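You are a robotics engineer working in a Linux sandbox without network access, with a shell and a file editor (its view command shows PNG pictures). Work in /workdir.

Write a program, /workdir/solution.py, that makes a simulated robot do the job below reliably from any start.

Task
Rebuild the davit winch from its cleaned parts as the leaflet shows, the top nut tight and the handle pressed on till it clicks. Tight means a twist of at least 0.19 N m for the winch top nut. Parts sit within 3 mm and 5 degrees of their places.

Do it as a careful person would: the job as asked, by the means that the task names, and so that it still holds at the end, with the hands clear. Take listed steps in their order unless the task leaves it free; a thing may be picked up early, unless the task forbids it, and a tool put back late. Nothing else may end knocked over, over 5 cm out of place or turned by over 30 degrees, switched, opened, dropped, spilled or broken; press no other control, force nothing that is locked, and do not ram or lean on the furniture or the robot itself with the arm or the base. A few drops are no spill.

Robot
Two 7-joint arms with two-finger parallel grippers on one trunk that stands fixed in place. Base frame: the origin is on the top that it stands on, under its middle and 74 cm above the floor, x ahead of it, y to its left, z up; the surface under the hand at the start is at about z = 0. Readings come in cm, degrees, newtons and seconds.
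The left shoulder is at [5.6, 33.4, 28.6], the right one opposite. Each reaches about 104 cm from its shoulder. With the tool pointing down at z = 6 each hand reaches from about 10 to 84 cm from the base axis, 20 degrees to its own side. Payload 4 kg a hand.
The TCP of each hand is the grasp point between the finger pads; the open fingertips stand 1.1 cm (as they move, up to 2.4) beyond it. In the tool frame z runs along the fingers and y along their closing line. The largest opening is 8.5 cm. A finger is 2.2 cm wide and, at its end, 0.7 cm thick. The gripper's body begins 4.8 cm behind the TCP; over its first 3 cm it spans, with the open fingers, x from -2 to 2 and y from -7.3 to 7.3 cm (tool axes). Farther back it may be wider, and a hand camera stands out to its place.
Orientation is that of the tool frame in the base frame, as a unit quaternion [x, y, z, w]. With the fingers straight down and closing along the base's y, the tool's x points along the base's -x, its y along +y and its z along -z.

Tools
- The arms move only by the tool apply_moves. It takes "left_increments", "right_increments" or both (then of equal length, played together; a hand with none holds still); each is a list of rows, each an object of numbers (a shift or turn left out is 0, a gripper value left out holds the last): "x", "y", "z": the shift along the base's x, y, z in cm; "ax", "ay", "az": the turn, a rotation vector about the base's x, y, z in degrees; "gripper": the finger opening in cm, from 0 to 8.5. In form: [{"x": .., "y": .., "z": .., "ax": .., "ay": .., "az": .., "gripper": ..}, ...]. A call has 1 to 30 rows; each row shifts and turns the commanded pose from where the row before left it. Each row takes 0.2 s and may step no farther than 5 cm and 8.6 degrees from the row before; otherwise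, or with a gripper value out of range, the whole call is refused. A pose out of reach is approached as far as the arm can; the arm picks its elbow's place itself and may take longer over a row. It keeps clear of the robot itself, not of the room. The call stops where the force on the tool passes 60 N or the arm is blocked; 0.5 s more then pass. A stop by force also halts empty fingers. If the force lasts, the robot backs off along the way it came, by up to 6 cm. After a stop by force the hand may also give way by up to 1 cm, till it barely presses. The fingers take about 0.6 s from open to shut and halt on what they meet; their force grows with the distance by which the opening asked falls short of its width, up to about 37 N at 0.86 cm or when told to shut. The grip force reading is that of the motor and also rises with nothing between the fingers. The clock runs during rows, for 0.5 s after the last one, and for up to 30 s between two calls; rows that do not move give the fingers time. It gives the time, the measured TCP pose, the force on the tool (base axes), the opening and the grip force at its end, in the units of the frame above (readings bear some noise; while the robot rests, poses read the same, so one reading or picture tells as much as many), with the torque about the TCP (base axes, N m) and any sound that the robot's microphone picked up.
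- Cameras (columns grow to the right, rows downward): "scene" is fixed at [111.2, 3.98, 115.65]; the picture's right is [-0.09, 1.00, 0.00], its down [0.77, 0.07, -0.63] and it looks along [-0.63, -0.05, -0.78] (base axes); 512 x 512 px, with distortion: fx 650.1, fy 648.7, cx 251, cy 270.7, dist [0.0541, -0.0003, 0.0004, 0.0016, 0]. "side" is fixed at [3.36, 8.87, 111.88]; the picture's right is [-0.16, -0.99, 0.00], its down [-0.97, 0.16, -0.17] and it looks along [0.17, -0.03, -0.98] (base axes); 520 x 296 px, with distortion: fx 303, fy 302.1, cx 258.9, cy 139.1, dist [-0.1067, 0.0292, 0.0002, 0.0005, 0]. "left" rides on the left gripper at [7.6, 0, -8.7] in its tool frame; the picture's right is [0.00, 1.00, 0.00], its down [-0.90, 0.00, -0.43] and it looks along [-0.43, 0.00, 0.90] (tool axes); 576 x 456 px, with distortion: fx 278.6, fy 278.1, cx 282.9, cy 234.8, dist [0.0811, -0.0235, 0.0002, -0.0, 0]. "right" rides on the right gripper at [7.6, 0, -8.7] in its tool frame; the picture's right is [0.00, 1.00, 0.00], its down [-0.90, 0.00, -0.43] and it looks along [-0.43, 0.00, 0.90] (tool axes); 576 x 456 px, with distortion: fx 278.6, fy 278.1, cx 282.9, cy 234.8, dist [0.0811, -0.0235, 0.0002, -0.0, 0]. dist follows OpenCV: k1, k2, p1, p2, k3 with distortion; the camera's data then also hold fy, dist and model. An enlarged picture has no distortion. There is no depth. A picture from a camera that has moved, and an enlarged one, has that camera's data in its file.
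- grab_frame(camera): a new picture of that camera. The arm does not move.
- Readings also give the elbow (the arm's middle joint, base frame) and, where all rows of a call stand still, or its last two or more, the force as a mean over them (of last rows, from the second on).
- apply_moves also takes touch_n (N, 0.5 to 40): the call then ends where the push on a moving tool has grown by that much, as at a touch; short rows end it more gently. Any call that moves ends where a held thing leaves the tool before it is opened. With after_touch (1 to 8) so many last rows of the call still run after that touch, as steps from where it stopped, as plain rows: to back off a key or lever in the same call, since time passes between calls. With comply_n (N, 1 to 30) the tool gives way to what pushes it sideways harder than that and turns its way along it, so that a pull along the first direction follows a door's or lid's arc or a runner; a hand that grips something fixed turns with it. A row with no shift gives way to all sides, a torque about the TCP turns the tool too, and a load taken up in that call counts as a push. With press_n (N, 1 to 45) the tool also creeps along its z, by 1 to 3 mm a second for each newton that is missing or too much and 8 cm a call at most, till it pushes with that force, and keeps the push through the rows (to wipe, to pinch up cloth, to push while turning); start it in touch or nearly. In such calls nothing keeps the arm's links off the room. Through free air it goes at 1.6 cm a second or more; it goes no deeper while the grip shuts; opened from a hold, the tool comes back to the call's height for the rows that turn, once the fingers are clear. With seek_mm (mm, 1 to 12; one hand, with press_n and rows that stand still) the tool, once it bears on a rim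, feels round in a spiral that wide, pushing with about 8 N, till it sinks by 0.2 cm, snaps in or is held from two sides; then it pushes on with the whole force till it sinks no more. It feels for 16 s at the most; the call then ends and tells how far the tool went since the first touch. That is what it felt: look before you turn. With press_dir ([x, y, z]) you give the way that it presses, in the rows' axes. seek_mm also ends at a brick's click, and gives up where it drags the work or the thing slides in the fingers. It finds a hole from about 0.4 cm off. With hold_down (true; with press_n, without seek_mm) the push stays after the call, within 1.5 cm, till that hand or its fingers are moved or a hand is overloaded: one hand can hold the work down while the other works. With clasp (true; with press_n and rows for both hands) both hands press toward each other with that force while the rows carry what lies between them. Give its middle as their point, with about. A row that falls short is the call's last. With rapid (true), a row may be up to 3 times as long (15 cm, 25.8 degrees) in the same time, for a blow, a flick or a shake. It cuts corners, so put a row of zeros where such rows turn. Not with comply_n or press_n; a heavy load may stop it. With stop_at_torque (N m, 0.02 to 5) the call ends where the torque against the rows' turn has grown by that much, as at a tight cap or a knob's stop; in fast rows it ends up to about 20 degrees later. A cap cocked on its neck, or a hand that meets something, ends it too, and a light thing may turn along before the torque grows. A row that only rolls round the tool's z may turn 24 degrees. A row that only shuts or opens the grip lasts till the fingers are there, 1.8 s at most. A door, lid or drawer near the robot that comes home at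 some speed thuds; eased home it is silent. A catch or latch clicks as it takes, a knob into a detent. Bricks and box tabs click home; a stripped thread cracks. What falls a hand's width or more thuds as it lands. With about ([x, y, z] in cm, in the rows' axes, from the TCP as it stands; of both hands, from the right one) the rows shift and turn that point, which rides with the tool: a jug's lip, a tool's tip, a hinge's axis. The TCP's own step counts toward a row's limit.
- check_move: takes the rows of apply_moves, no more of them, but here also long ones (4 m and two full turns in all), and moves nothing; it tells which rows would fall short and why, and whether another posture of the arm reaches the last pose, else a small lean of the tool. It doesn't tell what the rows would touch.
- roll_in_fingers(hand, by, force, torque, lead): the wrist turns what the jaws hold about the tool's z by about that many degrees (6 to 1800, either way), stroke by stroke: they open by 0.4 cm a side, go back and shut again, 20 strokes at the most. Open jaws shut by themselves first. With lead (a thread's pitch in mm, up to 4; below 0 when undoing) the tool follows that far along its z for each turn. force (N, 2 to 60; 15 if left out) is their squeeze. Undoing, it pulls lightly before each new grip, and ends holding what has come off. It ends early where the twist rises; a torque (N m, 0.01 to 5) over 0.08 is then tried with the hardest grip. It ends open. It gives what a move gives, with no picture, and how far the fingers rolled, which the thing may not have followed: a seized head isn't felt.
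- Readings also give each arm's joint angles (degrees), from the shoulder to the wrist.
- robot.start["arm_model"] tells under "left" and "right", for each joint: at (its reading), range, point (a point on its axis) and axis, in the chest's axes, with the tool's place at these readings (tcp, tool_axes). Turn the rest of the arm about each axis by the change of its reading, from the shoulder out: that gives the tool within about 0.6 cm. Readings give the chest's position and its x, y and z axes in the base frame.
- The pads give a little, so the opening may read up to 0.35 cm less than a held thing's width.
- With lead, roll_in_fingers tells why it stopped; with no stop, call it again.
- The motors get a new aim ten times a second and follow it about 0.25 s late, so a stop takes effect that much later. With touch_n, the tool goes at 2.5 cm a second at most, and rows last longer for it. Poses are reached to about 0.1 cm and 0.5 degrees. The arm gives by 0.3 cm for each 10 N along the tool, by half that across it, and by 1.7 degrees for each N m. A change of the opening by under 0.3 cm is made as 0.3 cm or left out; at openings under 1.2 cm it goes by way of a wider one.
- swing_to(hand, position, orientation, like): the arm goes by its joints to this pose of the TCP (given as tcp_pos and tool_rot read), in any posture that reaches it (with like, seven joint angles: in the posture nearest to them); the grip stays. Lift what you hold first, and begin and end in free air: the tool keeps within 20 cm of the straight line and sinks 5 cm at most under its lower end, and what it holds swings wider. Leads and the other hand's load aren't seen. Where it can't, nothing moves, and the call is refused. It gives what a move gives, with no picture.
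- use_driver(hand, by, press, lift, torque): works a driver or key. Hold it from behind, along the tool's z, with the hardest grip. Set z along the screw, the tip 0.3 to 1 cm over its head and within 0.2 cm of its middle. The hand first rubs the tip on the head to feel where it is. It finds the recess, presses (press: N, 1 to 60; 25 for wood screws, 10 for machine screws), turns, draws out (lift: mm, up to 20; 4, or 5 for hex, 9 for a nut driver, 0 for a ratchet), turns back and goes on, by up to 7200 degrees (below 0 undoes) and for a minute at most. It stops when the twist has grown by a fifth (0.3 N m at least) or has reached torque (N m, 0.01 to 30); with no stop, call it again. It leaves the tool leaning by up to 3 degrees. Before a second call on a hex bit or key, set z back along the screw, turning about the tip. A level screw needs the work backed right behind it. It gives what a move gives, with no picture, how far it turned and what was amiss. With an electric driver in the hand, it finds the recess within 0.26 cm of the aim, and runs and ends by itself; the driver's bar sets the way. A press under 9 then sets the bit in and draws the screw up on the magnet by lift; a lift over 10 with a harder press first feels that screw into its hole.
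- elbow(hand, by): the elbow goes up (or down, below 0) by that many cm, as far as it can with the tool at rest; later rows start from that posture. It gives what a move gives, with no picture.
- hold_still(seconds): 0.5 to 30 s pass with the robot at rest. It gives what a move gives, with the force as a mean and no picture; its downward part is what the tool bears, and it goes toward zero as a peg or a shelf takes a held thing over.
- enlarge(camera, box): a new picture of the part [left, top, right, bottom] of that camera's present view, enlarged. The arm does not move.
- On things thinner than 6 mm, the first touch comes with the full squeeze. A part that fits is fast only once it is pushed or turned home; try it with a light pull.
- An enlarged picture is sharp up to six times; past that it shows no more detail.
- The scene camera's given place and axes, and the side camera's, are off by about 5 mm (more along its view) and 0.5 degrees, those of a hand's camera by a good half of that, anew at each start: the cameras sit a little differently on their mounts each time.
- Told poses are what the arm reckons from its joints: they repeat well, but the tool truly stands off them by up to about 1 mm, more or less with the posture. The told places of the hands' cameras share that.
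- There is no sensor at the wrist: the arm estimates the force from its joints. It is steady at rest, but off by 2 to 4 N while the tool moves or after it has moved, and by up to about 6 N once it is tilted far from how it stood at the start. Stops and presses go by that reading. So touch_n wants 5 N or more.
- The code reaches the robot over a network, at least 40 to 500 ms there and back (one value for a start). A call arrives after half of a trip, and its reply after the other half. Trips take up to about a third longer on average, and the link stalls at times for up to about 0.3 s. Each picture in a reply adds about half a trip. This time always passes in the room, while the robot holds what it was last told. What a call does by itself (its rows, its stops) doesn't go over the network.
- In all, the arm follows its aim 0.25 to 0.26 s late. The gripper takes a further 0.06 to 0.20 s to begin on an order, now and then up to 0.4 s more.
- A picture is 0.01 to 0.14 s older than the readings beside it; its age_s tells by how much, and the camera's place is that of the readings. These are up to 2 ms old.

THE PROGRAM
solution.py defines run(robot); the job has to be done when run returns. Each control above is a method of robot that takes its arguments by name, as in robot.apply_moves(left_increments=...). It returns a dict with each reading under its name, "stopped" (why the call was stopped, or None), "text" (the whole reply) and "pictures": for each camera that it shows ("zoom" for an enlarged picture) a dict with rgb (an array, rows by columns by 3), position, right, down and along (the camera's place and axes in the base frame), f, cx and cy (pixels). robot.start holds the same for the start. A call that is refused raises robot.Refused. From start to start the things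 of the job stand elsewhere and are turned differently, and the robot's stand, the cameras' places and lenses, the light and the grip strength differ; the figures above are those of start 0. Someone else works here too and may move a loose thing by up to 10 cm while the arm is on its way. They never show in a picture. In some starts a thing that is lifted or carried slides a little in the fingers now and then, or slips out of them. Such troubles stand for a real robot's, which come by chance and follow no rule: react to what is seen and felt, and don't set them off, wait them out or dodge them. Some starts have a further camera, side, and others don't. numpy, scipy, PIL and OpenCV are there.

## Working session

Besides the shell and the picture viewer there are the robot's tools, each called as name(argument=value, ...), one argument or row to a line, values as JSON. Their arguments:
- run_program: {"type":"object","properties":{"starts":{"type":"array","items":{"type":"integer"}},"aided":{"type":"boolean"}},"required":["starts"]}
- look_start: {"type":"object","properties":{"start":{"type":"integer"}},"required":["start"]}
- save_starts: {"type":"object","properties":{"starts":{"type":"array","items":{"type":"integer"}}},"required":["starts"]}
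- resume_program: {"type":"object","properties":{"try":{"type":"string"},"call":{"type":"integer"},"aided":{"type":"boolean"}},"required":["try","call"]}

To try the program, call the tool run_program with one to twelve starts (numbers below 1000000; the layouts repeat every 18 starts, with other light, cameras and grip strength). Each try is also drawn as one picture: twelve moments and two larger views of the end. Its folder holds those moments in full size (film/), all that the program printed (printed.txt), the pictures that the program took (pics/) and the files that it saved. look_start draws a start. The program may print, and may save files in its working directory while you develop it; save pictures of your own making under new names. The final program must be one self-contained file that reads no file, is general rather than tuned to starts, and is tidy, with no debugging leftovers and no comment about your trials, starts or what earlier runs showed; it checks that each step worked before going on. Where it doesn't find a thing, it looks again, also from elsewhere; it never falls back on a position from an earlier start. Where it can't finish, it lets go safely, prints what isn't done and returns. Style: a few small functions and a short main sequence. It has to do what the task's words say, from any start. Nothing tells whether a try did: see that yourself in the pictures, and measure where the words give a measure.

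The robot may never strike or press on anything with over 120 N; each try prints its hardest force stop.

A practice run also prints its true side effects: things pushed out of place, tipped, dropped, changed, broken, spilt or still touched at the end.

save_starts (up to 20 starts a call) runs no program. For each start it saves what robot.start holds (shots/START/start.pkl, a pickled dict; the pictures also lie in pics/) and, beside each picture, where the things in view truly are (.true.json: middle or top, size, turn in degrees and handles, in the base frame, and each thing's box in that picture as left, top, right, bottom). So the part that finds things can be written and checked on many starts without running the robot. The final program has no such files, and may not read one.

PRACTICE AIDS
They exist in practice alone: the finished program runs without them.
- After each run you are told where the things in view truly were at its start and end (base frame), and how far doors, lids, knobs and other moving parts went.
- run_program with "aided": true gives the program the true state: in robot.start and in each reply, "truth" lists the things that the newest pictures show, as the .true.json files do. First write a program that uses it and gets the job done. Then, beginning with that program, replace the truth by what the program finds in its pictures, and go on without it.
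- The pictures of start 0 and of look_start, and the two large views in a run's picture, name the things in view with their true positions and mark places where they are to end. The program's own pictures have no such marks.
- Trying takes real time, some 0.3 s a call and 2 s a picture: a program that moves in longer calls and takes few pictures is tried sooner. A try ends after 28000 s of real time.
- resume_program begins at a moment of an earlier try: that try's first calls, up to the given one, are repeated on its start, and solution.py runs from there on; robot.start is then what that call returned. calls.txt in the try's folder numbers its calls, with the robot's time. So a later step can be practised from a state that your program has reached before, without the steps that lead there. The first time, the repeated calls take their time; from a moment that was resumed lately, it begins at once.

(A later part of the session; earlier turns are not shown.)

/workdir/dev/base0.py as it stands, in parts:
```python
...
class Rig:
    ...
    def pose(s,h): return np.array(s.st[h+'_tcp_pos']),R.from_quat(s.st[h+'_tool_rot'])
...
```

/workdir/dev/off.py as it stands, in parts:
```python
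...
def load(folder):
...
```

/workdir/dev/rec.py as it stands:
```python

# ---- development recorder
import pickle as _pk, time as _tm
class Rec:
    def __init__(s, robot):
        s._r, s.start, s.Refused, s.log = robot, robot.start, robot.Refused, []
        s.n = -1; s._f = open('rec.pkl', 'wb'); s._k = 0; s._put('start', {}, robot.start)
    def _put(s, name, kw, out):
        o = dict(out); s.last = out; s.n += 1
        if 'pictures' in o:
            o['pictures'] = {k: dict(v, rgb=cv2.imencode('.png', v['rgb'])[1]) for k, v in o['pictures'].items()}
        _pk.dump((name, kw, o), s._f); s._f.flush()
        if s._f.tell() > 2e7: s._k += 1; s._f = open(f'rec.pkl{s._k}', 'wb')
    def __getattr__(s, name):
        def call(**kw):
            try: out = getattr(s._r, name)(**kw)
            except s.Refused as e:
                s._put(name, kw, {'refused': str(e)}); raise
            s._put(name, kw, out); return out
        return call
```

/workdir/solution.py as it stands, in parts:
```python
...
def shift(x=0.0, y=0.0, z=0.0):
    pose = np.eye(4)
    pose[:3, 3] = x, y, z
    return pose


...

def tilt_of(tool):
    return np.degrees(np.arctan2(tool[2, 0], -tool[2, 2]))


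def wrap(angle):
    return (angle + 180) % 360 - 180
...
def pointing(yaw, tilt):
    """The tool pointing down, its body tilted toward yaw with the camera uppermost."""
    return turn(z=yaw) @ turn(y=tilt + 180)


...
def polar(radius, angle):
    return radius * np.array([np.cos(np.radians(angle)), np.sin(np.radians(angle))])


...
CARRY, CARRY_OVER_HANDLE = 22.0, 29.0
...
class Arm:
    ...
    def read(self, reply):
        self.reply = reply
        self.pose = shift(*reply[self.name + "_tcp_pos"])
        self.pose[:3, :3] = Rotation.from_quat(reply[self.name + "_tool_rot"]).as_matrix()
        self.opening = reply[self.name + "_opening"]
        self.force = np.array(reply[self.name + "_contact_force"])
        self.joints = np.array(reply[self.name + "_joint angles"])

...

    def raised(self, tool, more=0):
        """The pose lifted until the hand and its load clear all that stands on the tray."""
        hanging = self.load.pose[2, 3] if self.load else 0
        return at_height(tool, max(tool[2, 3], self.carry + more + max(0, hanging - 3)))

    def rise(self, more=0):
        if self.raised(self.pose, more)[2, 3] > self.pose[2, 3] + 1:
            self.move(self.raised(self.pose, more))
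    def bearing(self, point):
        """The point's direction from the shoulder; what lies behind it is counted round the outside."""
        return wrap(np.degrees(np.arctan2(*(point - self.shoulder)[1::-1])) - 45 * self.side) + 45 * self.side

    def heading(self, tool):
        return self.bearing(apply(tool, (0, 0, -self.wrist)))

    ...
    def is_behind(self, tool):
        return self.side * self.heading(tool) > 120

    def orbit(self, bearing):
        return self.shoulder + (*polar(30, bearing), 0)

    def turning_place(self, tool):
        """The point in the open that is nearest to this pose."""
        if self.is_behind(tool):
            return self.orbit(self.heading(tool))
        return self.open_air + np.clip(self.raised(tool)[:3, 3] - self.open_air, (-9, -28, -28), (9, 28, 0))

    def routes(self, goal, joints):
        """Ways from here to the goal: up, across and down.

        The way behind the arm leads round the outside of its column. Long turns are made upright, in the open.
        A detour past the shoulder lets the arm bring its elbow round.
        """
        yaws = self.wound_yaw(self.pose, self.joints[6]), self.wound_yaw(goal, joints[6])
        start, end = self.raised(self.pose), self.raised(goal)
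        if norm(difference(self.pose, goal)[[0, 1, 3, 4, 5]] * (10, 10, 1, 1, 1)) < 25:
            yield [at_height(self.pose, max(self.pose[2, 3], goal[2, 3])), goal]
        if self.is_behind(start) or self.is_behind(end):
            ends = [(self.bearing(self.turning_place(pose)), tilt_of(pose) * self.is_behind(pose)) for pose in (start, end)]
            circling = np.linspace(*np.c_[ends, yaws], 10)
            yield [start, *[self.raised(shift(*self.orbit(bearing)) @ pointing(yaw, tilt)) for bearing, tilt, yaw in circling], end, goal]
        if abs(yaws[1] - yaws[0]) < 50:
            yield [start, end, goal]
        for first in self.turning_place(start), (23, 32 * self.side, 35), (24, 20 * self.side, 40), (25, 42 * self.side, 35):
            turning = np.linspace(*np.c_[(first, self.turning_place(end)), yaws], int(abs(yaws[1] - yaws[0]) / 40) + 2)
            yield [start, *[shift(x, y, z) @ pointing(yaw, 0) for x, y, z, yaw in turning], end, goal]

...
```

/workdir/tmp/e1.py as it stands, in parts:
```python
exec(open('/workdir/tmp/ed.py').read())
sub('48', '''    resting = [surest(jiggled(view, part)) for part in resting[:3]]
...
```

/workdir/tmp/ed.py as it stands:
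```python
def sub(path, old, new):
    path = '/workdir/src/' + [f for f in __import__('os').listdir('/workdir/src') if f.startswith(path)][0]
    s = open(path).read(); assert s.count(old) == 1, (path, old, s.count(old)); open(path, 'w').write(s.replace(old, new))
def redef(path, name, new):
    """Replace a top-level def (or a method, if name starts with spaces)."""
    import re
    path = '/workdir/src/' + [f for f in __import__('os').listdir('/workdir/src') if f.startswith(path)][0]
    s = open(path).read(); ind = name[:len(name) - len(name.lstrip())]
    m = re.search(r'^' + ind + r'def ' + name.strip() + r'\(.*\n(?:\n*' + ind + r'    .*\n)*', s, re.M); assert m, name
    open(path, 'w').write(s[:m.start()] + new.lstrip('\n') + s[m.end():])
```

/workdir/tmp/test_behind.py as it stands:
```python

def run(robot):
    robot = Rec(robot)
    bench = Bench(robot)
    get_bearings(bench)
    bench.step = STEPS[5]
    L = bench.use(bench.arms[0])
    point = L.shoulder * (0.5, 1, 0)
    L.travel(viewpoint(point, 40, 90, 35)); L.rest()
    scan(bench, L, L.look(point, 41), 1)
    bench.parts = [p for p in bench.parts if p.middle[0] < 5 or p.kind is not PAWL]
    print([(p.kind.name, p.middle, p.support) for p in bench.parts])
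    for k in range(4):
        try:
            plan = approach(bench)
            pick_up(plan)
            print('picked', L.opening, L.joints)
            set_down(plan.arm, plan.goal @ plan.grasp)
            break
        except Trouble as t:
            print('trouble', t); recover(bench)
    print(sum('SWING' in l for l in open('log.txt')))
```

run_program(
  starts=[8],
  aided=true,
)

```text
start 8: the program ran to its end; ended at 200 s after 156 calls; force stops 0; side effects: none; picture: runs/025_start8/film.png
truly, at the start (base frame, cm): large winch gear middle [25.6, 15.4, 1.9], turned -90.0 degrees; small winch gear middle [24.3, 29.4, 1.9], turned -108.0 degrees; small winch gear middle [31.3, 26.9, 1.9], turned 121.0 degrees; small winch gear middle [28.4, 33.2, 1.9], turned -67.0 degrees; gear carrier middle [42.4, 16.6, 2.2], turned 83.0 degrees; winch pawl middle [48.7, 6.5, 1.9], turned 102.0 degrees; winch pawl middle [31.5, 37.4, 1.9], turned -152.0 degrees; winch pawl middle [-1.0, 32.5, 0.7], turned 21.0 degrees; roller bearing middle [55.4, 33.6, 1.3], turned -53.0 degrees; bearing spacer middle [42.5, 24.9, 2.0], turned -171.0 degrees; roller bearing middle [42.6, 37.4, 2.5], turned -125.0 degrees; winch drum middle [42.7, -15.8, 6.4], turned 85.0 degrees; winch top plate middle [45.6, -30.6, 2.3], turned -90.0 degrees; winch top nut middle [54.9, -28.9, 0.6], turned -143.0 degrees; winch handle middle [25.6, -21.1, 4.9], turned -90.0 degrees; winch pedestal middle [35.6, 1.4, 9.1], turned -90.0 degrees
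truly, at the end (base frame, cm): large winch gear middle [25.6, 15.4, 1.9], turned -90.0 degrees; small winch gear middle [24.3, 29.4, 1.9], turned -108.0 degrees; small winch gear middle [31.3, 26.9, 1.9], turned 121.0 degrees; small winch gear middle [28.4, 33.2, 1.9], turned -67.0 degrees; gear carrier middle [42.4, 16.6, 2.2], turned 83.0 degrees; winch pawl middle [48.7, 6.5, 1.9], turned 102.0 degrees; winch pawl middle [31.5, 37.4, 1.9], turned -152.0 degrees; winch pawl middle [27.6, 19.4, 1.9], turned 168.0 degrees; roller bearing middle [55.4, 33.6, 1.3], turned -53.0 degrees; bearing spacer middle [42.5, 24.9, 2.0], turned -171.0 degrees; roller bearing middle [42.6, 37.4, 2.5], turned -125.0 degrees; winch drum middle [42.7, -15.8, 6.4], turned 85.0 degrees; winch top plate middle [45.6, -30.6, 2.3], turned -90.0 degrees; winch top nut middle [54.9, -28.9, 0.6], turned -143.0 degrees; winch handle middle [25.6, -21.1, 4.9], turned -90.0 degrees; winch pedestal middle [35.6, 1.4, 9.1], turned -90.0 degrees
[('small gear', array([24.28, 29.1 ,  1.9 ]), np.float64(0.7547641143967586)), ('pawl', array([-1.09, 32.34,  0.7 ]), np.float64(0.7901963433004092)), ('bearing', array([18.72, 39.35,  3.33]), np.float64(0.42940096732050437)), ('handle', array([18.51, 35.42,  1.28]), np.float64(0.4076978108977548))]
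picked 1.21 [-50.9 -15.5 141.5 129.3   4.4  80.5  -9.6]
trouble the arm does not get there
picked 1.21 [-51.6 -16.2 137.1 129.6   5.2  80.5 -11.4]
trouble the arm does not get there
picked 1.21 [-48.1 -16.  137.6 129.5   5.8  80.7 -10.7]
8
```

```bash
cd /workdir && grep -v "^    play" runs/025_start8/log.txt | cut -c1-330 | tail -32; python3 tmp/v4.py 025_start8 44-95 | grep -v "enlar\|hold_" | cut -c1-200
```

```text
pedestal [35.75  1.59  1.09  0.06  0.04  0.13] 0.74
calib left [-0.16  0.16 -0.03 -0.16 -0.17  0.27] [35.49  1.37  1.2   0.    0.   -0.18]
leaflet [54.09 -0.55 -0.01] [0.47 0.48 0.48 0.49 0.55 0.55 0.56 0.56]
  reject 39 handle 0.25 [17.03 34.3   3.56] lean 106 yaw -89 true small gear off [-7.27  4.9   1.66] tilt 0 yaw -108.0 | handleL:0.32 handle:0.23 handleL:0.21 ev 2.06
  found 40 handle 0.41 [18.51 35.42  1.28] lean 90 yaw 78 true small gear off [-5.79  6.02 -0.62] tilt 0 yaw -108.0 | handleL:0.41 handle:0.32 handleL:0.31 ev 7.08
  reject 41 top plate 0.13 [-0.65 33.17  0.2 ] lean 0 yaw -1 true pawl off [ 0.35  0.67 -0.5 ] tilt 180 yaw 21.0 | top pla:0.13 top pla:0.10 ev -1.68
  found 42 bearing 0.43 [18.72 39.35  3.33] lean 115 yaw 89 true small gear off [-5.58  9.95  1.43] tilt 0 yaw -108.0 | spacerL:0.27 bearingL:0.22 pawlL:0.17 bearing:0.08 spacer:0.11 top nut:0.06 large g:0.09 small g:0.10 pawl:0.18 ev 3.32
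  found 43 pawl 0.79 [-1.09 32.34  0.7 ] lean 0 yaw 21 true pawl off [-0.09 -0.16 -0.  ] tilt 180 yaw 21.0 | pawl:0.79 pawl:0.40 pawlL:0.28 large g:0.09 spacer:0.11 top nut:0.12 small g:0.12 bearing:0.12 ev 6.15
  found 44 small gear 0.75 [24.28 29.1   1.9 ] lean 0 yaw 13 true small gear off [-0.02 -0.3   0.  ] tilt 0 yaw -108.0 | small g:0.75 spacerL:0.34 spacerL:0.33 large g:0.13 top nut:0.14 bearing:0.12 spacer:0.20 pawl:0.23 ev 12.36
PLAN aside pawl left 7.93 [-1.09 32.34  0.7 ] tilt 42 w 1.17 yaw 14 74 [27.17 17.85  4.32] call 44 t 75.20
  found 49 pawl 0.76 [-0.81 32.56  0.7 ] lean 0 yaw 21 true pawl off [0.19 0.06 0.  ] tilt 180 yaw 21.0 | pawl:0.76 pawl:0.75 pawl:0.45 ev 3.98
  gripped 1.21 1.17
SWING left 0 [27.17 17.59  7.32] [-50.9 -15.5 141.5 129.3   4.4  80.5  -9.6] [ 65.19  42.14  -0.   117.46  28.67  59.15  14.47] left hand would fall short: row 2, 3, 4, 5, 6, 7, 8, 9, 10, 11, 12, 13 (row 2: the arm would meet the robot's body; short by 30.8 cm and 41.0 degrees; another posture of the arm reaches the last pose)
UNWIND left [-41.3  -5.8 155.9 122.8   1.6  94.   -1. ]
SWING left 1 [27.17 17.59  7.32] [-41.3  -5.8 155.9 122.8   1.6  94.   -1. ] [ 65.19  42.14  -0.   117.46  28.67  59.15  14.47] left hand would fall short: row 2, 3, 4, 5, 6, 7, 8, 9, 10, 11, 12, 13 (row 2: the arm would meet the robot's body; short by 30.0 cm and 42.0 degrees; another posture of the arm reaches the last pose)
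UNWIND left [-41.3  -5.8 155.9 122.7   1.6  94.   -1. ]
SWING left 2 [27.17 17.59  7.32] [-41.3  -5.8 155.9 122.7   1.6  94.   -1. ] [ 65.19  42.14  -0.   117.46  28.67  59.15  14.47] left hand would fall short: row 2, 3, 4, 5, 6, 7, 8, 9, 10, 11, 12, 13 (row 2: the arm would meet the robot's body; short by 30.0 cm and 42.0 degrees; another posture of the arm reaches the last pose)
UNWIND left [-41.3  -5.8 155.9 122.7   1.6  94.   -1. ]
SWING left 3 [27.17 17.59  7.32] [-41.3  -5.8 155.9 122.7   1.6  94.   -1. ] [ 65.19  42.14  -0.   117.46  28.67  59.15  14.47] left hand would fall short: row 2, 3, 4, 5, 6, 7, 8, 9, 10, 11, 12, 13 (row 2: the arm would meet the robot's body; short by 30.0 cm and 42.0 degrees; another posture of the arm reaches the last pose)
PLAN aside pawl left 8.42 [-0.83 32.53  0.69] tilt 42 w 1.22 yaw 10 40 [26.51 18.4   4.32] call 91 t 134.20
  found 95 pawl 0.76 [-0.81 32.59  0.7 ] lean 0 yaw 20 true pawl off [ 0.19  0.09 -0.  ] tilt 180 yaw 20.0 | pawl:0.76 pawl:0.75 pawl:0.54 ev 3.99
  gripped 1.21 1.17
SWING left 0 [26.45 18.25  7.32] [-51.6 -16.2 137.1 129.6   5.2  80.5 -11.4] [ 79.29  38.39  -0.   135.26  51.53  45.72   7.43] left hand would fall short: row 2, 3, 4, 5, 6, 7, 8, 9, 10, 11, 12, 13, 14 (row 2: the arm would meet the robot's body; short by 30.8 cm and 41.0 degrees; another posture of the arm reaches the last p
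UNWIND left [-40.2  -5.9 154.2 123.1   2.   93.7  -1.3]
SWING left 1 [26.45 18.25  7.32] [-40.2  -5.9 154.2 123.1   2.   93.7  -1.3] [ 79.29  38.39  -0.   135.26  51.53  45.72   7.43] left hand would fall short: row 2, 3, 4, 5, 6, 7, 8, 9, 10, 11, 12, 13, 14 (row 2: the arm would meet the robot's body; short by 29.8 cm and 42.0 degrees; another posture of the arm reaches the last p
UNWIND left [-40.2  -5.9 154.2 123.1   2.   93.7  -1.3]
SWING left 2 [26.45 18.25  7.32] [-40.2  -5.9 154.2 123.1   2.   93.7  -1.3] [ 79.29  38.39  -0.   135.26  51.53  45.72   7.43] left hand would fall short: row 2, 3, 4, 5, 6, 7, 8, 9, 10, 11, 12, 13, 14 (row 2: the arm would meet the robot's body; short by 29.8 cm and 42.0 degrees; another posture of the arm reaches the last p
UNWIND left [-40.2  -5.9 154.2 123.1   2.   93.7  -1.3]
SWING left 3 [26.45 18.25  7.32] [-40.2  -5.9 154.2 123.1   2.   93.7  -1.3] [ 79.29  38.39  -0.   135.26  51.53  45.72   7.43] left hand would fall short: row 2, 3, 4, 5, 6, 7, 8, 9, 10, 11, 12, 13, 14 (row 2: the arm would meet the robot's body; short by 29.8 cm and 42.0 degrees; another posture of the arm reaches the last p
PLAN aside pawl left 8.76 [-0.74 32.57  0.78] tilt 42 w 1.17 yaw 16 136 [28.9  18.14  4.32] call 137 t 165.70
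  found 141 pawl 0.75 [-0.88 32.6   0.78] lean 0 yaw 19 true pawl off [0.12 0.1  0.08] tilt 180 yaw 19.0 | pawl:0.75 pawl:0.48 pawl:0.47 ev 3.85
  gripped 1.21 1.17
45 check left  
46 apply left [-12.  56.  29.] yaw -96 tilt 26 wrist [-11.  70.  57.] elbow [-8. 40. 68.] j [ 22. -23. 125.  99.  25.  94.  13.] 
47 apply left [-3. 32.  9.] yaw 14 tilt 42 wrist [-23.  27.  32.] elbow [-16.  18.  61.] j [-37. -39. 151. 136.  17.  53. -22.] 
48 apply left [-3. 32.  9.] yaw 14 tilt 42 wrist [-23.  27.  32.] elbow [-16.  19.  62.] j [-37. -39. 151. 136.  17.  53. -22.] 
50 apply left [-3. 32.  5.] yaw 17 tilt 42 wrist [-22.  26.  28.] elbow [-19.  16.  58.] j [-37. -46. 155. 137.  20.  46. -25.] 
51 apply left [-3. 32.  5.] yaw 17 tilt 42 wrist [-22.  26.  28.] elbow [-19.  16.  58.] j [-37. -46. 155. 137.  20.  46. -25.] 
52 apply left [-3. 32.  3.] yaw 17 tilt 42 wrist [-23.  26.  26.] elbow [-21.  16.  56.] j [-35. -50. 157. 136.  22.  42. -26.] 
53 apply left [-3. 32.  3.] yaw 17 tilt 42 wrist [-22.  26.  26.] elbow [-21.  16.  56.] j [-35. -50. 157. 136.  22.  42. -26.] 
54 apply left [-2. 32.  5.] yaw 17 tilt 42 wrist [-22.  26.  28.] elbow [-19.  16.  58.] j [-38. -46. 155. 137.  20.  46. -25.] 
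55 apply left [-2. 32. 22.] yaw 17 tilt 42 wrist [-22.  26.  45.] elbow [-2. 26. 69.] j [-51. -16. 142. 129.   4.  80. -10.] 
56 check left  joint 1 at its end (1 is at the shoulder); short by 3.1 cm and 17.0 degrees; another posture of the arm reache
57 check left  joint 3, 7 at its end (1 is at the shoulder); short by 4.4 cm and 26.0 degrees; another posture of the arm rea
58 check left  the arm would meet the robot's body; short by 27.3 cm and 40.0 degrees; another posture of the arm reaches the
59 check left  the arm would meet the robot's body; short by 32.4 cm and 40.0 degrees; another posture of the arm reaches the
60 check left  the arm would meet the robot's body; short by 30.8 cm and 41.0 degrees; another posture of the arm reaches the
61 apply left [-2. 32. 28.] yaw 17 tilt 42 wrist [-22.  26.  51.] elbow [ 2. 32. 70.] j [-41.  -6. 156. 123.   2.  94.  -1.] 
62 swing left  -> [27. 18. 28.] like [ 65.  42.  -0. 117.  29.  59.  14.] it found no way there; nothing moved
63 apply left [-2. 32. 28.] yaw 17 tilt 42 wrist [-22.  26.  51.] elbow [ 2. 32. 70.] j [-41.  -6. 156. 123.   2.  94.  -1.] the arm would meet the robot's body; short by 4.2 cm and 4.0 degrees
64 swing left  -> [35. 16. 50.] like [ 30.   5.  -0.  65.   0. 109.  -0.] it found no way there; nothing moved
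65 check left  joint 1 at its end (1 is at the shoulder); short by 3.0 cm and 17.0 degrees; another posture of the arm reache
66 check left  joint 3, 7 at its end (1 is at the shoulder); short by 4.4 cm and 25.0 degrees; another posture of the arm rea
67 check left  the arm would meet the robot's body; short by 26.4 cm and 42.0 degrees; another posture of the arm reaches the
68 check left  the arm would meet the robot's body; short by 31.4 cm and 42.0 degrees; another posture of the arm reaches the
69 check left  the arm would meet the robot's body; short by 30.0 cm and 42.0 degrees; another posture of the arm reaches the
70 swing left  -> [27. 18. 28.] like [ 65.  42.  -0. 117.  29.  59.  14.] it found no way there; nothing moved
71 apply left [-2. 32. 28.] yaw 17 tilt 42 wrist [-22.  26.  51.] elbow [ 2. 32. 70.] j [-41.  -6. 156. 123.   2.  94.  -1.] the arm would meet the robot's body; short by 4.2 cm and 4.0 degrees
72 swing left  -> [35. 16. 50.] like [ 30.   5.  -0.  65.   0. 109.  -0.] it found no way there; nothing moved
73 check left  joint 1 at its end (1 is at the shoulder); short by 3.0 cm and 17.0 degrees; another posture of the arm reache
74 check left  joint 3, 7 at its end (1 is at the shoulder); short by 4.4 cm and 25.0 degrees; another posture of the arm rea
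75 check left  the arm would meet the robot's body; short by 26.4 cm and 42.0 degrees; another posture of the arm reaches the
76 check left  the arm would meet the robot's body; short by 31.4 cm and 42.0 degrees; another posture of the arm reaches the
77 check left  the arm would meet the robot's body; short by 30.0 cm and 42.0 degrees; another posture of the arm reaches the
78 swing left  -> [27. 18. 28.] like [ 65.  42.  -0. 117.  29.  59.  14.] it found no way there; nothing moved
79 apply left [-2. 32. 28.] yaw 17 tilt 42 wrist [-22.  26.  51.] elbow [ 2. 32. 70.] j [-41.  -6. 156. 123.   2.  94.  -1.] the arm would meet the robot's body; short by 4.2 cm and 4.0 degrees
80 swing left  -> [35. 16. 50.] like [ 30.   5.  -0.  65.   0. 109.  -0.] it found no way there; nothing moved
81 check left  joint 1 at its end (1 is at the shoulder); short by 3.0 cm and 17.0 degrees; another posture of the arm reache
82 check left  joint 3, 7 at its end (1 is at the shoulder); short by 4.4 cm and 25.0 degrees; another posture of the arm rea
83 check left  the arm would meet the robot's body; short by 26.4 cm and 42.0 degrees; another posture of the arm reaches the
84 check left  the arm would meet the robot's body; short by 31.4 cm and 42.0 degrees; another posture of the arm reaches the
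85 check left  the arm would meet the robot's body; short by 30.0 cm and 42.0 degrees; another posture of the arm reaches the
86 check left  
87 apply left [-3. 32.  6.] yaw 17 tilt 42 wrist [-23.  26.  29.] elbow [-19.  17.  59.] j [-37. -44. 155. 137.  19.  47. -24.] 
88 apply left [-3. 32.  3.] yaw 17 tilt 42 wrist [-23.  26.  26.] elbow [-21.  15.  56.] j [-37. -51. 156. 136.  24.  43. -28.] 
89 apply left [-3. 32.  3.] yaw 17 tilt 42 wrist [-22.  26.  26.] elbow [-21.  15.  56.] j [-37. -50. 156. 137.  24.  42. -29.] 
90 apply left [-3. 32.  6.] yaw 17 tilt 42 wrist [-22.  26.  29.] elbow [-19.  16.  58.] j [-39. -46. 153. 137.  21.  46. -27.] 
91 apply left [-3. 32. 22.] yaw 17 tilt 41 wrist [-22.  26.  45.] elbow [-2. 25. 69.] j [-52. -16. 139. 129.   5.  80. -11.] 
92 check left  
93 apply left [-2. 32.  9.] yaw 10 tilt 43 wrist [-23.  28.  32.] elbow [-17.  18.  61.] j [-37. -41. 147. 137.  20.  54. -25.] 
94 apply left [-2. 32.  9.] yaw 10 tilt 43 wrist [-23.  28.  32.] elbow [-17.  18.  61.] j [-37. -41. 147. 137.  20.  54. -25.] 
```

```bash
cd /workdir && python3 - <<'E'
exec(open('tmp/ed.py').read())
sub('40','polar(30, bearing)','polar(45, bearing)')
redef('40','    raised','''
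    def raised(self, tool, more=0):
        """The pose lifted until the hand and its load clear all that stands on the tray. Behind the arm it also backs off."""
        hanging = self.load.pose[2, 3] if self.load else 0
        lift = max(0, self.carry + more + max(0, hanging - 3) - tool[2, 3])
        return shift(*polar(0.8 * lift * self.is_behind(tool), self.heading(tool)), lift) @ tool
''')
E
cat src/*.py dev/rec.py dev/truth.py tmp/test_behind.py > solution.py
```

```text
(no output)
```

run_program(
  starts=[8],
  aided=true,
)

```text
start 8: the program ran to its end; ended at 133 s after 76 calls; force stops 0; side effects: none; picture: runs/026_start8/film.png
truly, at the start (base frame, cm): large winch gear middle [25.6, 15.4, 1.9], turned -90.0 degrees; small winch gear middle [24.3, 29.4, 1.9], turned -108.0 degrees; small winch gear middle [31.3, 26.9, 1.9], turned 121.0 degrees; small winch gear middle [28.4, 33.2, 1.9], turned -67.0 degrees; gear carrier middle [42.4, 16.6, 2.2], turned 83.0 degrees; winch pawl middle [48.7, 6.5, 1.9], turned 102.0 degrees; winch pawl middle [31.5, 37.4, 1.9], turned -152.0 degrees; winch pawl middle [-1.0, 32.5, 0.7], turned 21.0 degrees; roller bearing middle [55.4, 33.6, 1.3], turned -53.0 degrees; bearing spacer middle [42.5, 24.9, 2.0], turned -171.0 degrees; roller bearing middle [42.6, 37.4, 2.5], turned -125.0 degrees; winch drum middle [42.7, -15.8, 6.4], turned 85.0 degrees; winch top plate middle [45.6, -30.6, 2.3], turned -90.0 degrees; winch top nut middle [54.9, -28.9, 0.6], turned -143.0 degrees; winch handle middle [25.6, -21.1, 4.9], turned -90.0 degrees; winch pedestal middle [35.6, 1.4, 9.1], turned -90.0 degrees
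truly, at the end (base frame, cm): large winch gear middle [25.6, 15.4, 1.9], turned -90.0 degrees; small winch gear middle [24.3, 29.4, 1.9], turned -108.0 degrees; small winch gear middle [31.3, 26.9, 1.9], turned 121.0 degrees; small winch gear middle [28.4, 33.2, 1.9], turned -67.0 degrees; gear carrier middle [42.4, 16.6, 2.2], turned 83.0 degrees; winch pawl middle [48.7, 6.5, 1.9], turned 102.0 degrees; winch pawl middle [31.5, 37.4, 1.9], turned -152.0 degrees; winch pawl middle [27.6, 19.3, 1.9], turned 79.0 degrees; roller bearing middle [55.4, 33.6, 1.3], turned -53.0 degrees; bearing spacer middle [42.5, 24.9, 2.0], turned -171.0 degrees; roller bearing middle [42.6, 37.4, 2.5], turned -125.0 degrees; winch drum middle [42.7, -15.8, 6.4], turned 85.0 degrees; winch top plate middle [45.6, -30.6, 2.3], turned -90.0 degrees; winch top nut middle [54.9, -28.9, 0.6], turned -143.0 degrees; winch handle middle [25.6, -21.1, 4.9], turned -90.0 degrees; winch pedestal middle [35.6, 1.4, 9.1], turned -90.0 degrees
[('small gear', array([24.29, 29.12,  1.9 ]), np.float64(0.7531104736039002)), ('pawl', array([-1.08, 32.37,  0.7 ]), np.float64(0.8065253417695635)), ('handle', array([18.51, 35.09,  1.28]), np.float64(0.41370360627930275))]
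picked 1.21 [-155.7   44.8   73.3  106.4  -21.   100.    37.5]
2
```

```bash
cd /workdir && grep -v "^    play" runs/026_start8/log.txt | cut -c1-230 | tail -8; python3 tmp/v4.py 026_start8 44-63 2>&1| grep -v "enlar\|hold_" | cut -c1-200
```

```text
  reject 43 pawl 0.25 [18.78 37.74  0.48] lean 90 yaw 180 true small gear off [-5.52  8.34 -1.42] tilt 0 yaw -108.0 | pawlL:0.25 spacerL:0.22 bearingL:0.21 large g:0.09 spacer:0.12 top nut:0.11 small g:0.10 bearing:0.11 pawl:0.14 
  found 44 small gear 0.75 [24.29 29.12  1.9 ] lean 0 yaw 13 true small gear off [-0.01 -0.28  0.  ] tilt 0 yaw -108.0 | small g:0.75 spacerL:0.31 spacerL:0.34 large g:0.12 top nut:0.14 bearing:0.15 pawl:0.21 spacer:0.20 ev 12.34
PLAN aside pawl left 7.83 [-1.08 32.37  0.7 ] tilt 42 w 1.17 yaw 12 72 [27.15 17.9   4.32] call 44 t 73.30
SWING left 0 [-2.56 31.96  9.12] [ 37.4 -70.2  72.9 110.3  32.1 112.  108.4] [-144.15   63.25   74.33  135.51  -37.01   73.9    63.78] left hand would fall short: row 4, 5, 6, 7, 8, 9, 10, 11, 12, 13 (row 4: the arm would meet the
  found 56 pawl 0.79 [-0.95 32.58  0.7 ] lean 0 yaw 21 true pawl off [ 0.05  0.08 -0.  ] tilt 180 yaw 21.0 | pawl:0.79 pawl:0.79 pawl:0.46 ev 4.24
  gripped 1.21 1.17
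SWING left 0 [27.34 17.61  7.32] [-155.7   44.8   73.3  106.4  -21.   100.    37.5] [ 61.6   43.11  -0.   114.09  24.77  62.03  14.04] left hand would fall short: row 2, 3, 4, 5, 6, 7, 8, 9, 10, 11, 12, 13 (row 2: the arm would me
UNWIND left [-164.6   -5.1  168.    65.8    0.7  109.3  128. ]
45 check left  joint 3, 6 at its end (1 is at the shoulder); short by 5.7 cm and 13.0 degrees; another posture of the arm rea
46 check left  the arm would meet the robot's body; short by 0.7 cm and 3.0 degrees; another posture of the arm reaches the l
47 check left  the arm would meet the robot's body; short by 5.0 cm and 23.0 degrees; another posture of the arm reaches the 
48 check left  the arm would meet the robot's body; short by 30.0 cm and 24.0 degrees; another posture of the arm reaches the
49 check left  the arm would meet the robot's body; short by 4.0 cm and 17.0 degrees; another posture of the arm reaches the 
50 apply left [ 3. 54. 28.] yaw 90 tilt 35 wrist [ 3. 72. 54.] elbow [-23.  55.  50.] j [ 35. -60.  75. 105.  26. 113. 116.] 
51 swing left [-17.  29.  28.] yaw 12 tilt 42 wrist [-38.  25.  51.] elbow [-18.  48.  60.] j [-146.   42.   76.   98.  -16.  108.   39.] -> [-17.  29.  28.] like [-144.   63.   74.  136.  -37.   74. 
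52 check left  joint 1, 6 at its end (1 is at the shoulder); short by 7.4 cm and 0.0 degrees; another posture of the arm reac
53 check left  
54 apply left [-3. 32.  9.] yaw 12 tilt 42 wrist [-23.  28.  32.] elbow [-23.  50.  54.] j [-148.   52.   65.  137.  -31.   66.   52.] 
55 apply left [-3. 32.  9.] yaw 12 tilt 42 wrist [-23.  28.  32.] elbow [-23.  50.  54.] j [-147.   52.   65.  137.  -31.   66.   52.] 
57 apply left [-3. 32.  5.] yaw 25 tilt 42 wrist [-22.  23.  28.] elbow [-28.  45.  50.] j [-159.   60.   60.  138.  -40.   65.   55.] 
58 apply left [-3. 32.  5.] yaw 25 tilt 42 wrist [-21.  23.  29.] elbow [-28.  45.  50.] j [-159.   59.   61.  138.  -40.   64.   56.] 
59 apply left [-3. 32.  3.] yaw 25 tilt 42 wrist [-22.  23.  26.] elbow [-30.  45.  47.] j [-160.   63.   57.  137.  -44.   63.   57.] 
60 apply left [-3. 32.  3.] yaw 25 tilt 42 wrist [-21.  23.  26.] elbow [-30.  45.  48.] j [-161.   62.   57.  137.  -44.   63.   57.] 
61 apply left [-3. 32.  5.] yaw 25 tilt 42 wrist [-21.  23.  28.] elbow [-28.  45.  50.] j [-159.   59.   60.  138.  -40.   64.   55.] 
62 apply left [-15.  27.  22.] yaw 25 tilt 42 wrist [-34.  18.  45.] elbow [-22.  45.  58.] j [-156.   45.   73.  106.  -21.  100.   38.] 
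63 check left  joint 1, 6 at its end (1 is at the shoulder); short by 8.6 cm and 0.0 degrees; another posture of the arm reac
```

```bash
cd /workdir && python3 - <<'E'
exec(open('tmp/ed.py').read())
sub('10','''def tilt_of(tool):
    return np.degrees(np.arctan2(tool[2, 0], -tool[2, 2]))


''','')
sub('40','''            ends = [(self.bearing(self.turning_place(pose)), tilt_of(pose) * self.is_behind(pose)) for pose in (start, end)]
            circling = np.linspace(*np.c_[ends, yaws], 10)
            yield [start, *[self.raised(shift(*self.orbit(bearing)) @ pointing(yaw, tilt)) for bearing, tilt, yaw in circling], end, goal]
''','''            circling = np.linspace(*np.c_[[self.bearing(self.turning_place(pose)) for pose in (start, end)], yaws], 10)
            yield [start, *[self.raised(shift(*self.orbit(bearing)) @ pointing(yaw, 0)) for bearing, yaw in circling], end, goal]
''')
sub('40','''return self.shoulder + (*polar(45, bearing), 0)''','''return np.r_[self.shoulder[:2] + polar(45, bearing), CARRY]''')
E
python3 tmp/v4.py 026_start8 26-37 63-76 2>&1| grep -v "enlar\|hold_" | cut -c1-200; cat src/*.py dev/rec.py dev/truth.py tmp/test_behind.py > solution.py
```

```text
26 check left  
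27 apply left [39.  1. 24.] yaw -180 tilt 0 wrist [39.  1. 55.] elbow [11. 13. 65.] j [ 78.  29.  54.  90. -24.  73. -21.] 
30 check left  
31 apply left [36.  5. 24.] yaw -90 tilt 0 wrist [35.  5. 55.] elbow [ 5.  8. 63.] j [ 95.  35.  81. 100. -35.  76. -96.] 
34 check left  
35 apply left [14. 49. 23.] yaw 90 tilt 18 wrist [14. 58. 53.] elbow [-17.  58.  53.] j [ 46. -55.  64. 125.  30.  88.  93.] 
36 apply left [ 3. 54. 23.] yaw 90 tilt 35 wrist [ 3. 72. 48.] elbow [-25.  58.  43.] j [ 37. -70.  73. 110.  32. 112. 108.] 
63 check left  joint 1, 6 at its end (1 is at the shoulder); short by 8.6 cm and 0.0 degrees; another posture of the arm reac
64 check left  the arm would meet the robot's body; short by 4.7 cm and 22.0 degrees; another posture of the arm reaches the 
65 check left  the arm would meet the robot's body; short by 26.8 cm and 27.0 degrees; another posture of the arm reaches the
66 check left  joint 3, 7 at its end (1 is at the shoulder); short by 1.6 cm and 27.0 degrees; another posture of the arm rea
67 check left  the arm would meet the robot's body; short by 29.8 cm and 28.0 degrees; another posture of the arm reaches the
68 apply left [-20.  26.  28.] yaw 25 tilt 42 wrist [-39.  17.  51.] elbow [-22.  43.  58.] j [-159.   44.   74.   92.  -20.  113.   36.] 
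69 swing left  -> [27. 18. 28.] like [ 62.  43.  -0. 114.  25.  62.  14.] it found no way there; nothing moved
70 apply left [35. 16. 50.] yaw 25 tilt 0 wrist [35. 16. 81.] elbow [ 9. 30. 70.] j [-165.   -5.  168.   66.    1.  109.  128.] 
71 swing left  -> [35. 16. 50.] like [ 30.   5.  -0.  65.   0. 109.  -0.] it found no way there; nothing moved
72 check left  
73 apply left [27. 18.  7.] yaw 85 tilt 42 wrist [25. -3. 30.] elbow [28. 12. 58.] j [-140.  -47.  153.  115.   41.   71.   -2.] 
74 apply left [27. 18.  4.] yaw 85 tilt 42 wrist [26. -3. 27.] elbow [30. 11. 55.] j [-139.  -51.  154.  115.   43.   68.   -4.] 
75 apply left [27. 18.  4.] yaw 85 tilt 42 wrist [26. -3. 27.] elbow [30. 11. 55.] j [-139.  -51.  154.  115.   43.   68.   -4.] 
76 apply left [27. 18.  7.] yaw 85 tilt 42 wrist [26. -3. 30.] elbow [28. 12. 57.] j [-140.  -47.  153.  115.   41.   70.   -2.] 
```

run_program(
  starts=[26],
  aided=true,
)

```text
start 26: the program ran to its end; ended at 150 s after 63 calls; force stops 0; side effects: none; picture: runs/027_start26/film.png
truly, at the start (base frame, cm): large winch gear middle [25.6, 15.4, 1.9], turned -90.0 degrees; small winch gear middle [24.3, 29.4, 1.9], turned -108.0 degrees; small winch gear middle [31.3, 26.9, 1.9], turned 121.0 degrees; small winch gear middle [28.4, 33.2, 1.9], turned -67.0 degrees; gear carrier middle [42.4, 16.6, 2.2], turned 83.0 degrees; winch pawl middle [48.7, 6.5, 1.9], turned 102.0 degrees; winch pawl middle [31.5, 37.4, 1.9], turned -152.0 degrees; winch pawl middle [-1.0, 32.5, 0.7], turned 21.0 degrees; roller bearing middle [55.4, 33.6, 1.3], turned -53.0 degrees; bearing spacer middle [42.5, 24.9, 2.0], turned -171.0 degrees; roller bearing middle [42.6, 37.4, 2.5], turned -125.0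 degrees; winch drum middle [42.7, -15.8, 6.4], turned 85.0 degrees; winch top plate middle [45.6, -30.6, 2.3], turned -90.0 degrees; winch top nut middle [54.9, -28.9, 0.6], turned -143.0 degrees; winch handle middle [25.6, -21.1, 4.9], turned -90.0 degrees; winch pedestal middle [35.6, 1.4, 9.1], turned -90.0 degrees
truly, at the end (base frame, cm): large winch gear middle [25.6, 15.4, 1.9], turned -90.0 degrees; small winch gear middle [24.3, 29.4, 1.9], turned -108.0 degrees; small winch gear middle [31.3, 26.9, 1.9], turned 121.0 degrees; small winch gear middle [28.4, 33.2, 1.9], turned -67.0 degrees; gear carrier middle [42.4, 16.6, 2.2], turned 83.0 degrees; winch pawl middle [48.7, 6.5, 1.9], turned 102.0 degrees; winch pawl middle [31.5, 37.4, 1.9], turned -152.0 degrees; winch pawl middle [26.2, 30.9, 1.7], turned 141.0 degrees; roller bearing middle [55.4, 33.6, 1.3], turned -53.0 degrees; bearing spacer middle [42.5, 24.9, 2.0], turned -171.0 degrees; roller bearing middle [42.6, 37.4, 2.5], turned -125.0 degrees; winch drum middle [42.7, -15.8, 6.4], turned 85.0 degrees; winch top plate middle [45.6, -30.6, 2.3], turned -90.0 degrees; winch top nut middle [54.9, -28.9, 0.6], turned -143.0 degrees; winch handle middle [25.6, -21.1, 4.9], turned -90.0 degrees; winch pedestal middle [35.6, 1.4, 9.1], turned -90.0 degrees
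[('pawl', array([-1.02, 32.51,  0.7 ]), np.float64(0.8034736712711334))]
picked 1.2 [-40.5 -31.3 142.  106.2   9.8  90.5 -17. ]
0
```

```bash
cd /workdir && grep -v "^    play" runs/027_start26/log.txt | cut -c1-230 | tail -6; python3 tmp/v4.py 027_start26 44-80 2>&1| grep  "^[0-9]* \(app\|swi\|che\)" | cut -c1-170
```

```text
  reject 41 top plate 0.10 [-0.59 33.74  0.75] lean 16 yaw -5 true pawl off [0.41 1.24 0.05] tilt 180 yaw 21.0 | top pla:0.09 top pla:0.07 ev -2.54
  reject 42 pawl 0.29 [17.48 40.5   0.66] lean 113 yaw 99 true small gear off [-6.82 11.1  -1.24] tilt 0 yaw -108.0 | pawlL:0.16 spacerL:0.14 pawlL:0.12 large g:0.06 top nut:0.05 spacer:0.07 bearing:0.10 small g:0.04 pawl:0.12 ev 
  found 43 pawl 0.80 [-1.02 32.51  0.7 ] lean 0 yaw 21 true pawl off [-0.02  0.01 -0.  ] tilt 180 yaw 21.0 | pawl:0.80 pawl:0.42 pawlL:0.23 large g:0.07 spacer:0.10 top nut:0.07 bearing:0.06 small g:0.07 ev 6.30
PLAN aside pawl left 7.92 [-1.02 32.51  0.7 ] tilt 42 w 1.22 yaw 10 100 [27.93 30.08  4.32] call 43 t 81.70
  found 48 pawl 0.79 [-0.91 32.5   0.7 ] lean 0 yaw 22 true pawl off [ 0.09 -0.    0.  ] tilt 180 yaw 21.0 | pawl:0.79 pawl:0.79 pawl:0.46 ev 4.43
  gripped 1.20 1.17
44 check left  
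45 apply left [-12.  74.  22.] yaw -122 tilt 0 wrist [-12.  74.  53.] elbow [-17.  44.  62.] j [ 23. -38. 112.  95.  37.  72.  23.] 
46 apply left [-2. 32.  9.] yaw 10 tilt 42 wrist [-23.  29.  32.] elbow [-17.  20.  62.] j [-34. -39. 152. 137.  17.  53. -21.] 
47 apply left [-2. 32.  9.] yaw 10 tilt 42 wrist [-23.  29.  32.] elbow [-16.  20.  62.] j [-34. -39. 152. 137.  17.  53. -21.] 
49 apply left [-2. 32.  5.] yaw 13 tilt 42 wrist [-23.  27.  28.] elbow [-20.  18.  58.] j [-34. -46. 156. 137.  21.  46. -24.] 
50 apply left [-2. 32.  5.] yaw 13 tilt 42 wrist [-23.  27.  28.] elbow [-20.  18.  58.] j [-34. -46. 156. 137.  21.  46. -24.] 
51 apply left [-2. 32.  5.] yaw 13 tilt 42 wrist [-23.  27.  28.] elbow [-20.  18.  58.] j [-34. -46. 156. 137.  21.  46. -24.] 
52 apply left [-2. 32.  5.] yaw 13 tilt 42 wrist [-23.  28.  28.] elbow [-20.  18.  58.] j [-33. -46. 156. 137.  21.  45. -24.] 
53 apply left [-2. 32.  5.] yaw 13 tilt 42 wrist [-23.  27.  28.] elbow [-20.  18.  58.] j [-34. -46. 156. 137.  21.  46. -24.] 
54 apply left [-2. 32.  3.] yaw 13 tilt 42 wrist [-23.  27.  26.] elbow [-22.  16.  56.] j [-34. -50. 155. 137.  25.  42. -29.] 
55 apply left [-2. 32.  3.] yaw 13 tilt 42 wrist [-23.  27.  26.] elbow [-22.  16.  56.] j [-34. -50. 156. 137.  25.  42. -29.] 
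56 apply left [-2. 32.  5.] yaw 13 tilt 42 wrist [-23.  27.  28.] elbow [-20.  17.  58.] j [-36. -47. 153. 137.  23.  46. -27.] 
57 apply left [-15.  29.  22.] yaw 13 tilt 42 wrist [-36.  25.  45.] elbow [-11.  20.  65.] j [-40. -31. 142. 106.  10.  90. -17.] 
58 check left  
59 apply left [25. 73. 22.] yaw -160 tilt 0 wrist [25. 73. 53.] elbow [-2. 60. 60.] j [ 70. -42. 105.  96.  42.  76.   7.] 
60 apply left [28. 30.  7.] yaw 103 tilt 42 wrist [33. 10. 30.] elbow [44. 35. 46.] j [175. -67. 111. 126.  58.  94. -32.] 
61 apply left [28. 30.  6.] yaw 103 tilt 42 wrist [33. 10. 29.] elbow [46. 35. 42.] j [175. -72. 110. 126.  61.  97. -36.] 
62 apply left [28. 30.  6.] yaw 103 tilt 42 wrist [33. 10. 29.] elbow [46. 35. 42.] j [175. -72. 110. 126.  61.  97. -36.] 
63 apply left [28. 30.  8.] yaw 103 tilt 42 wrist [32. 10. 31.] elbow [45. 36. 44.] j [174. -69. 107. 126.  57.  98. -35.] 
```

```bash
cd /workdir && tail -6 runs/027_start26/log.txt | cut -c1-250; tail -4 runs/027_start26/calls.txt | cut -c1-400
```

```text
    play left 5 {} 130.90 [-15.49  29.44  22.01] [-0.3  0.8 -0.6] 1.20 None 
    play left 30 {} 138.90 [25.37 73.02 22.09] [0.3 0.3 0.4] 1.20 None 
    play left 23 {} 145.10 [28.08 30.09  7.33] [ 0.9 -0.4  0.6] 1.20 None 
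    play left 7 {'touch_n': 7} 147.10 [28.04 29.99  5.69] [1.6 0.8 1.5] 1.20 stopped in row 5 (left hand): the force on the tool changed by as much as was asked; the commanded pose now lies on the row's line, as far along as the tool got 
    play left 1 {} 148.40 [28.05 29.99  5.7 ] [1.6 0.8 1.6] 1.88 None 
    play left 3 {} 149.90 [28.   30.06  8.2 ] [1.  0.7 2.4] 1.88 None 
60 145.1 s apply_moves
61 147.1 s apply_moves
62 148.4 s apply_moves
63 149.9 s apply_moves
```

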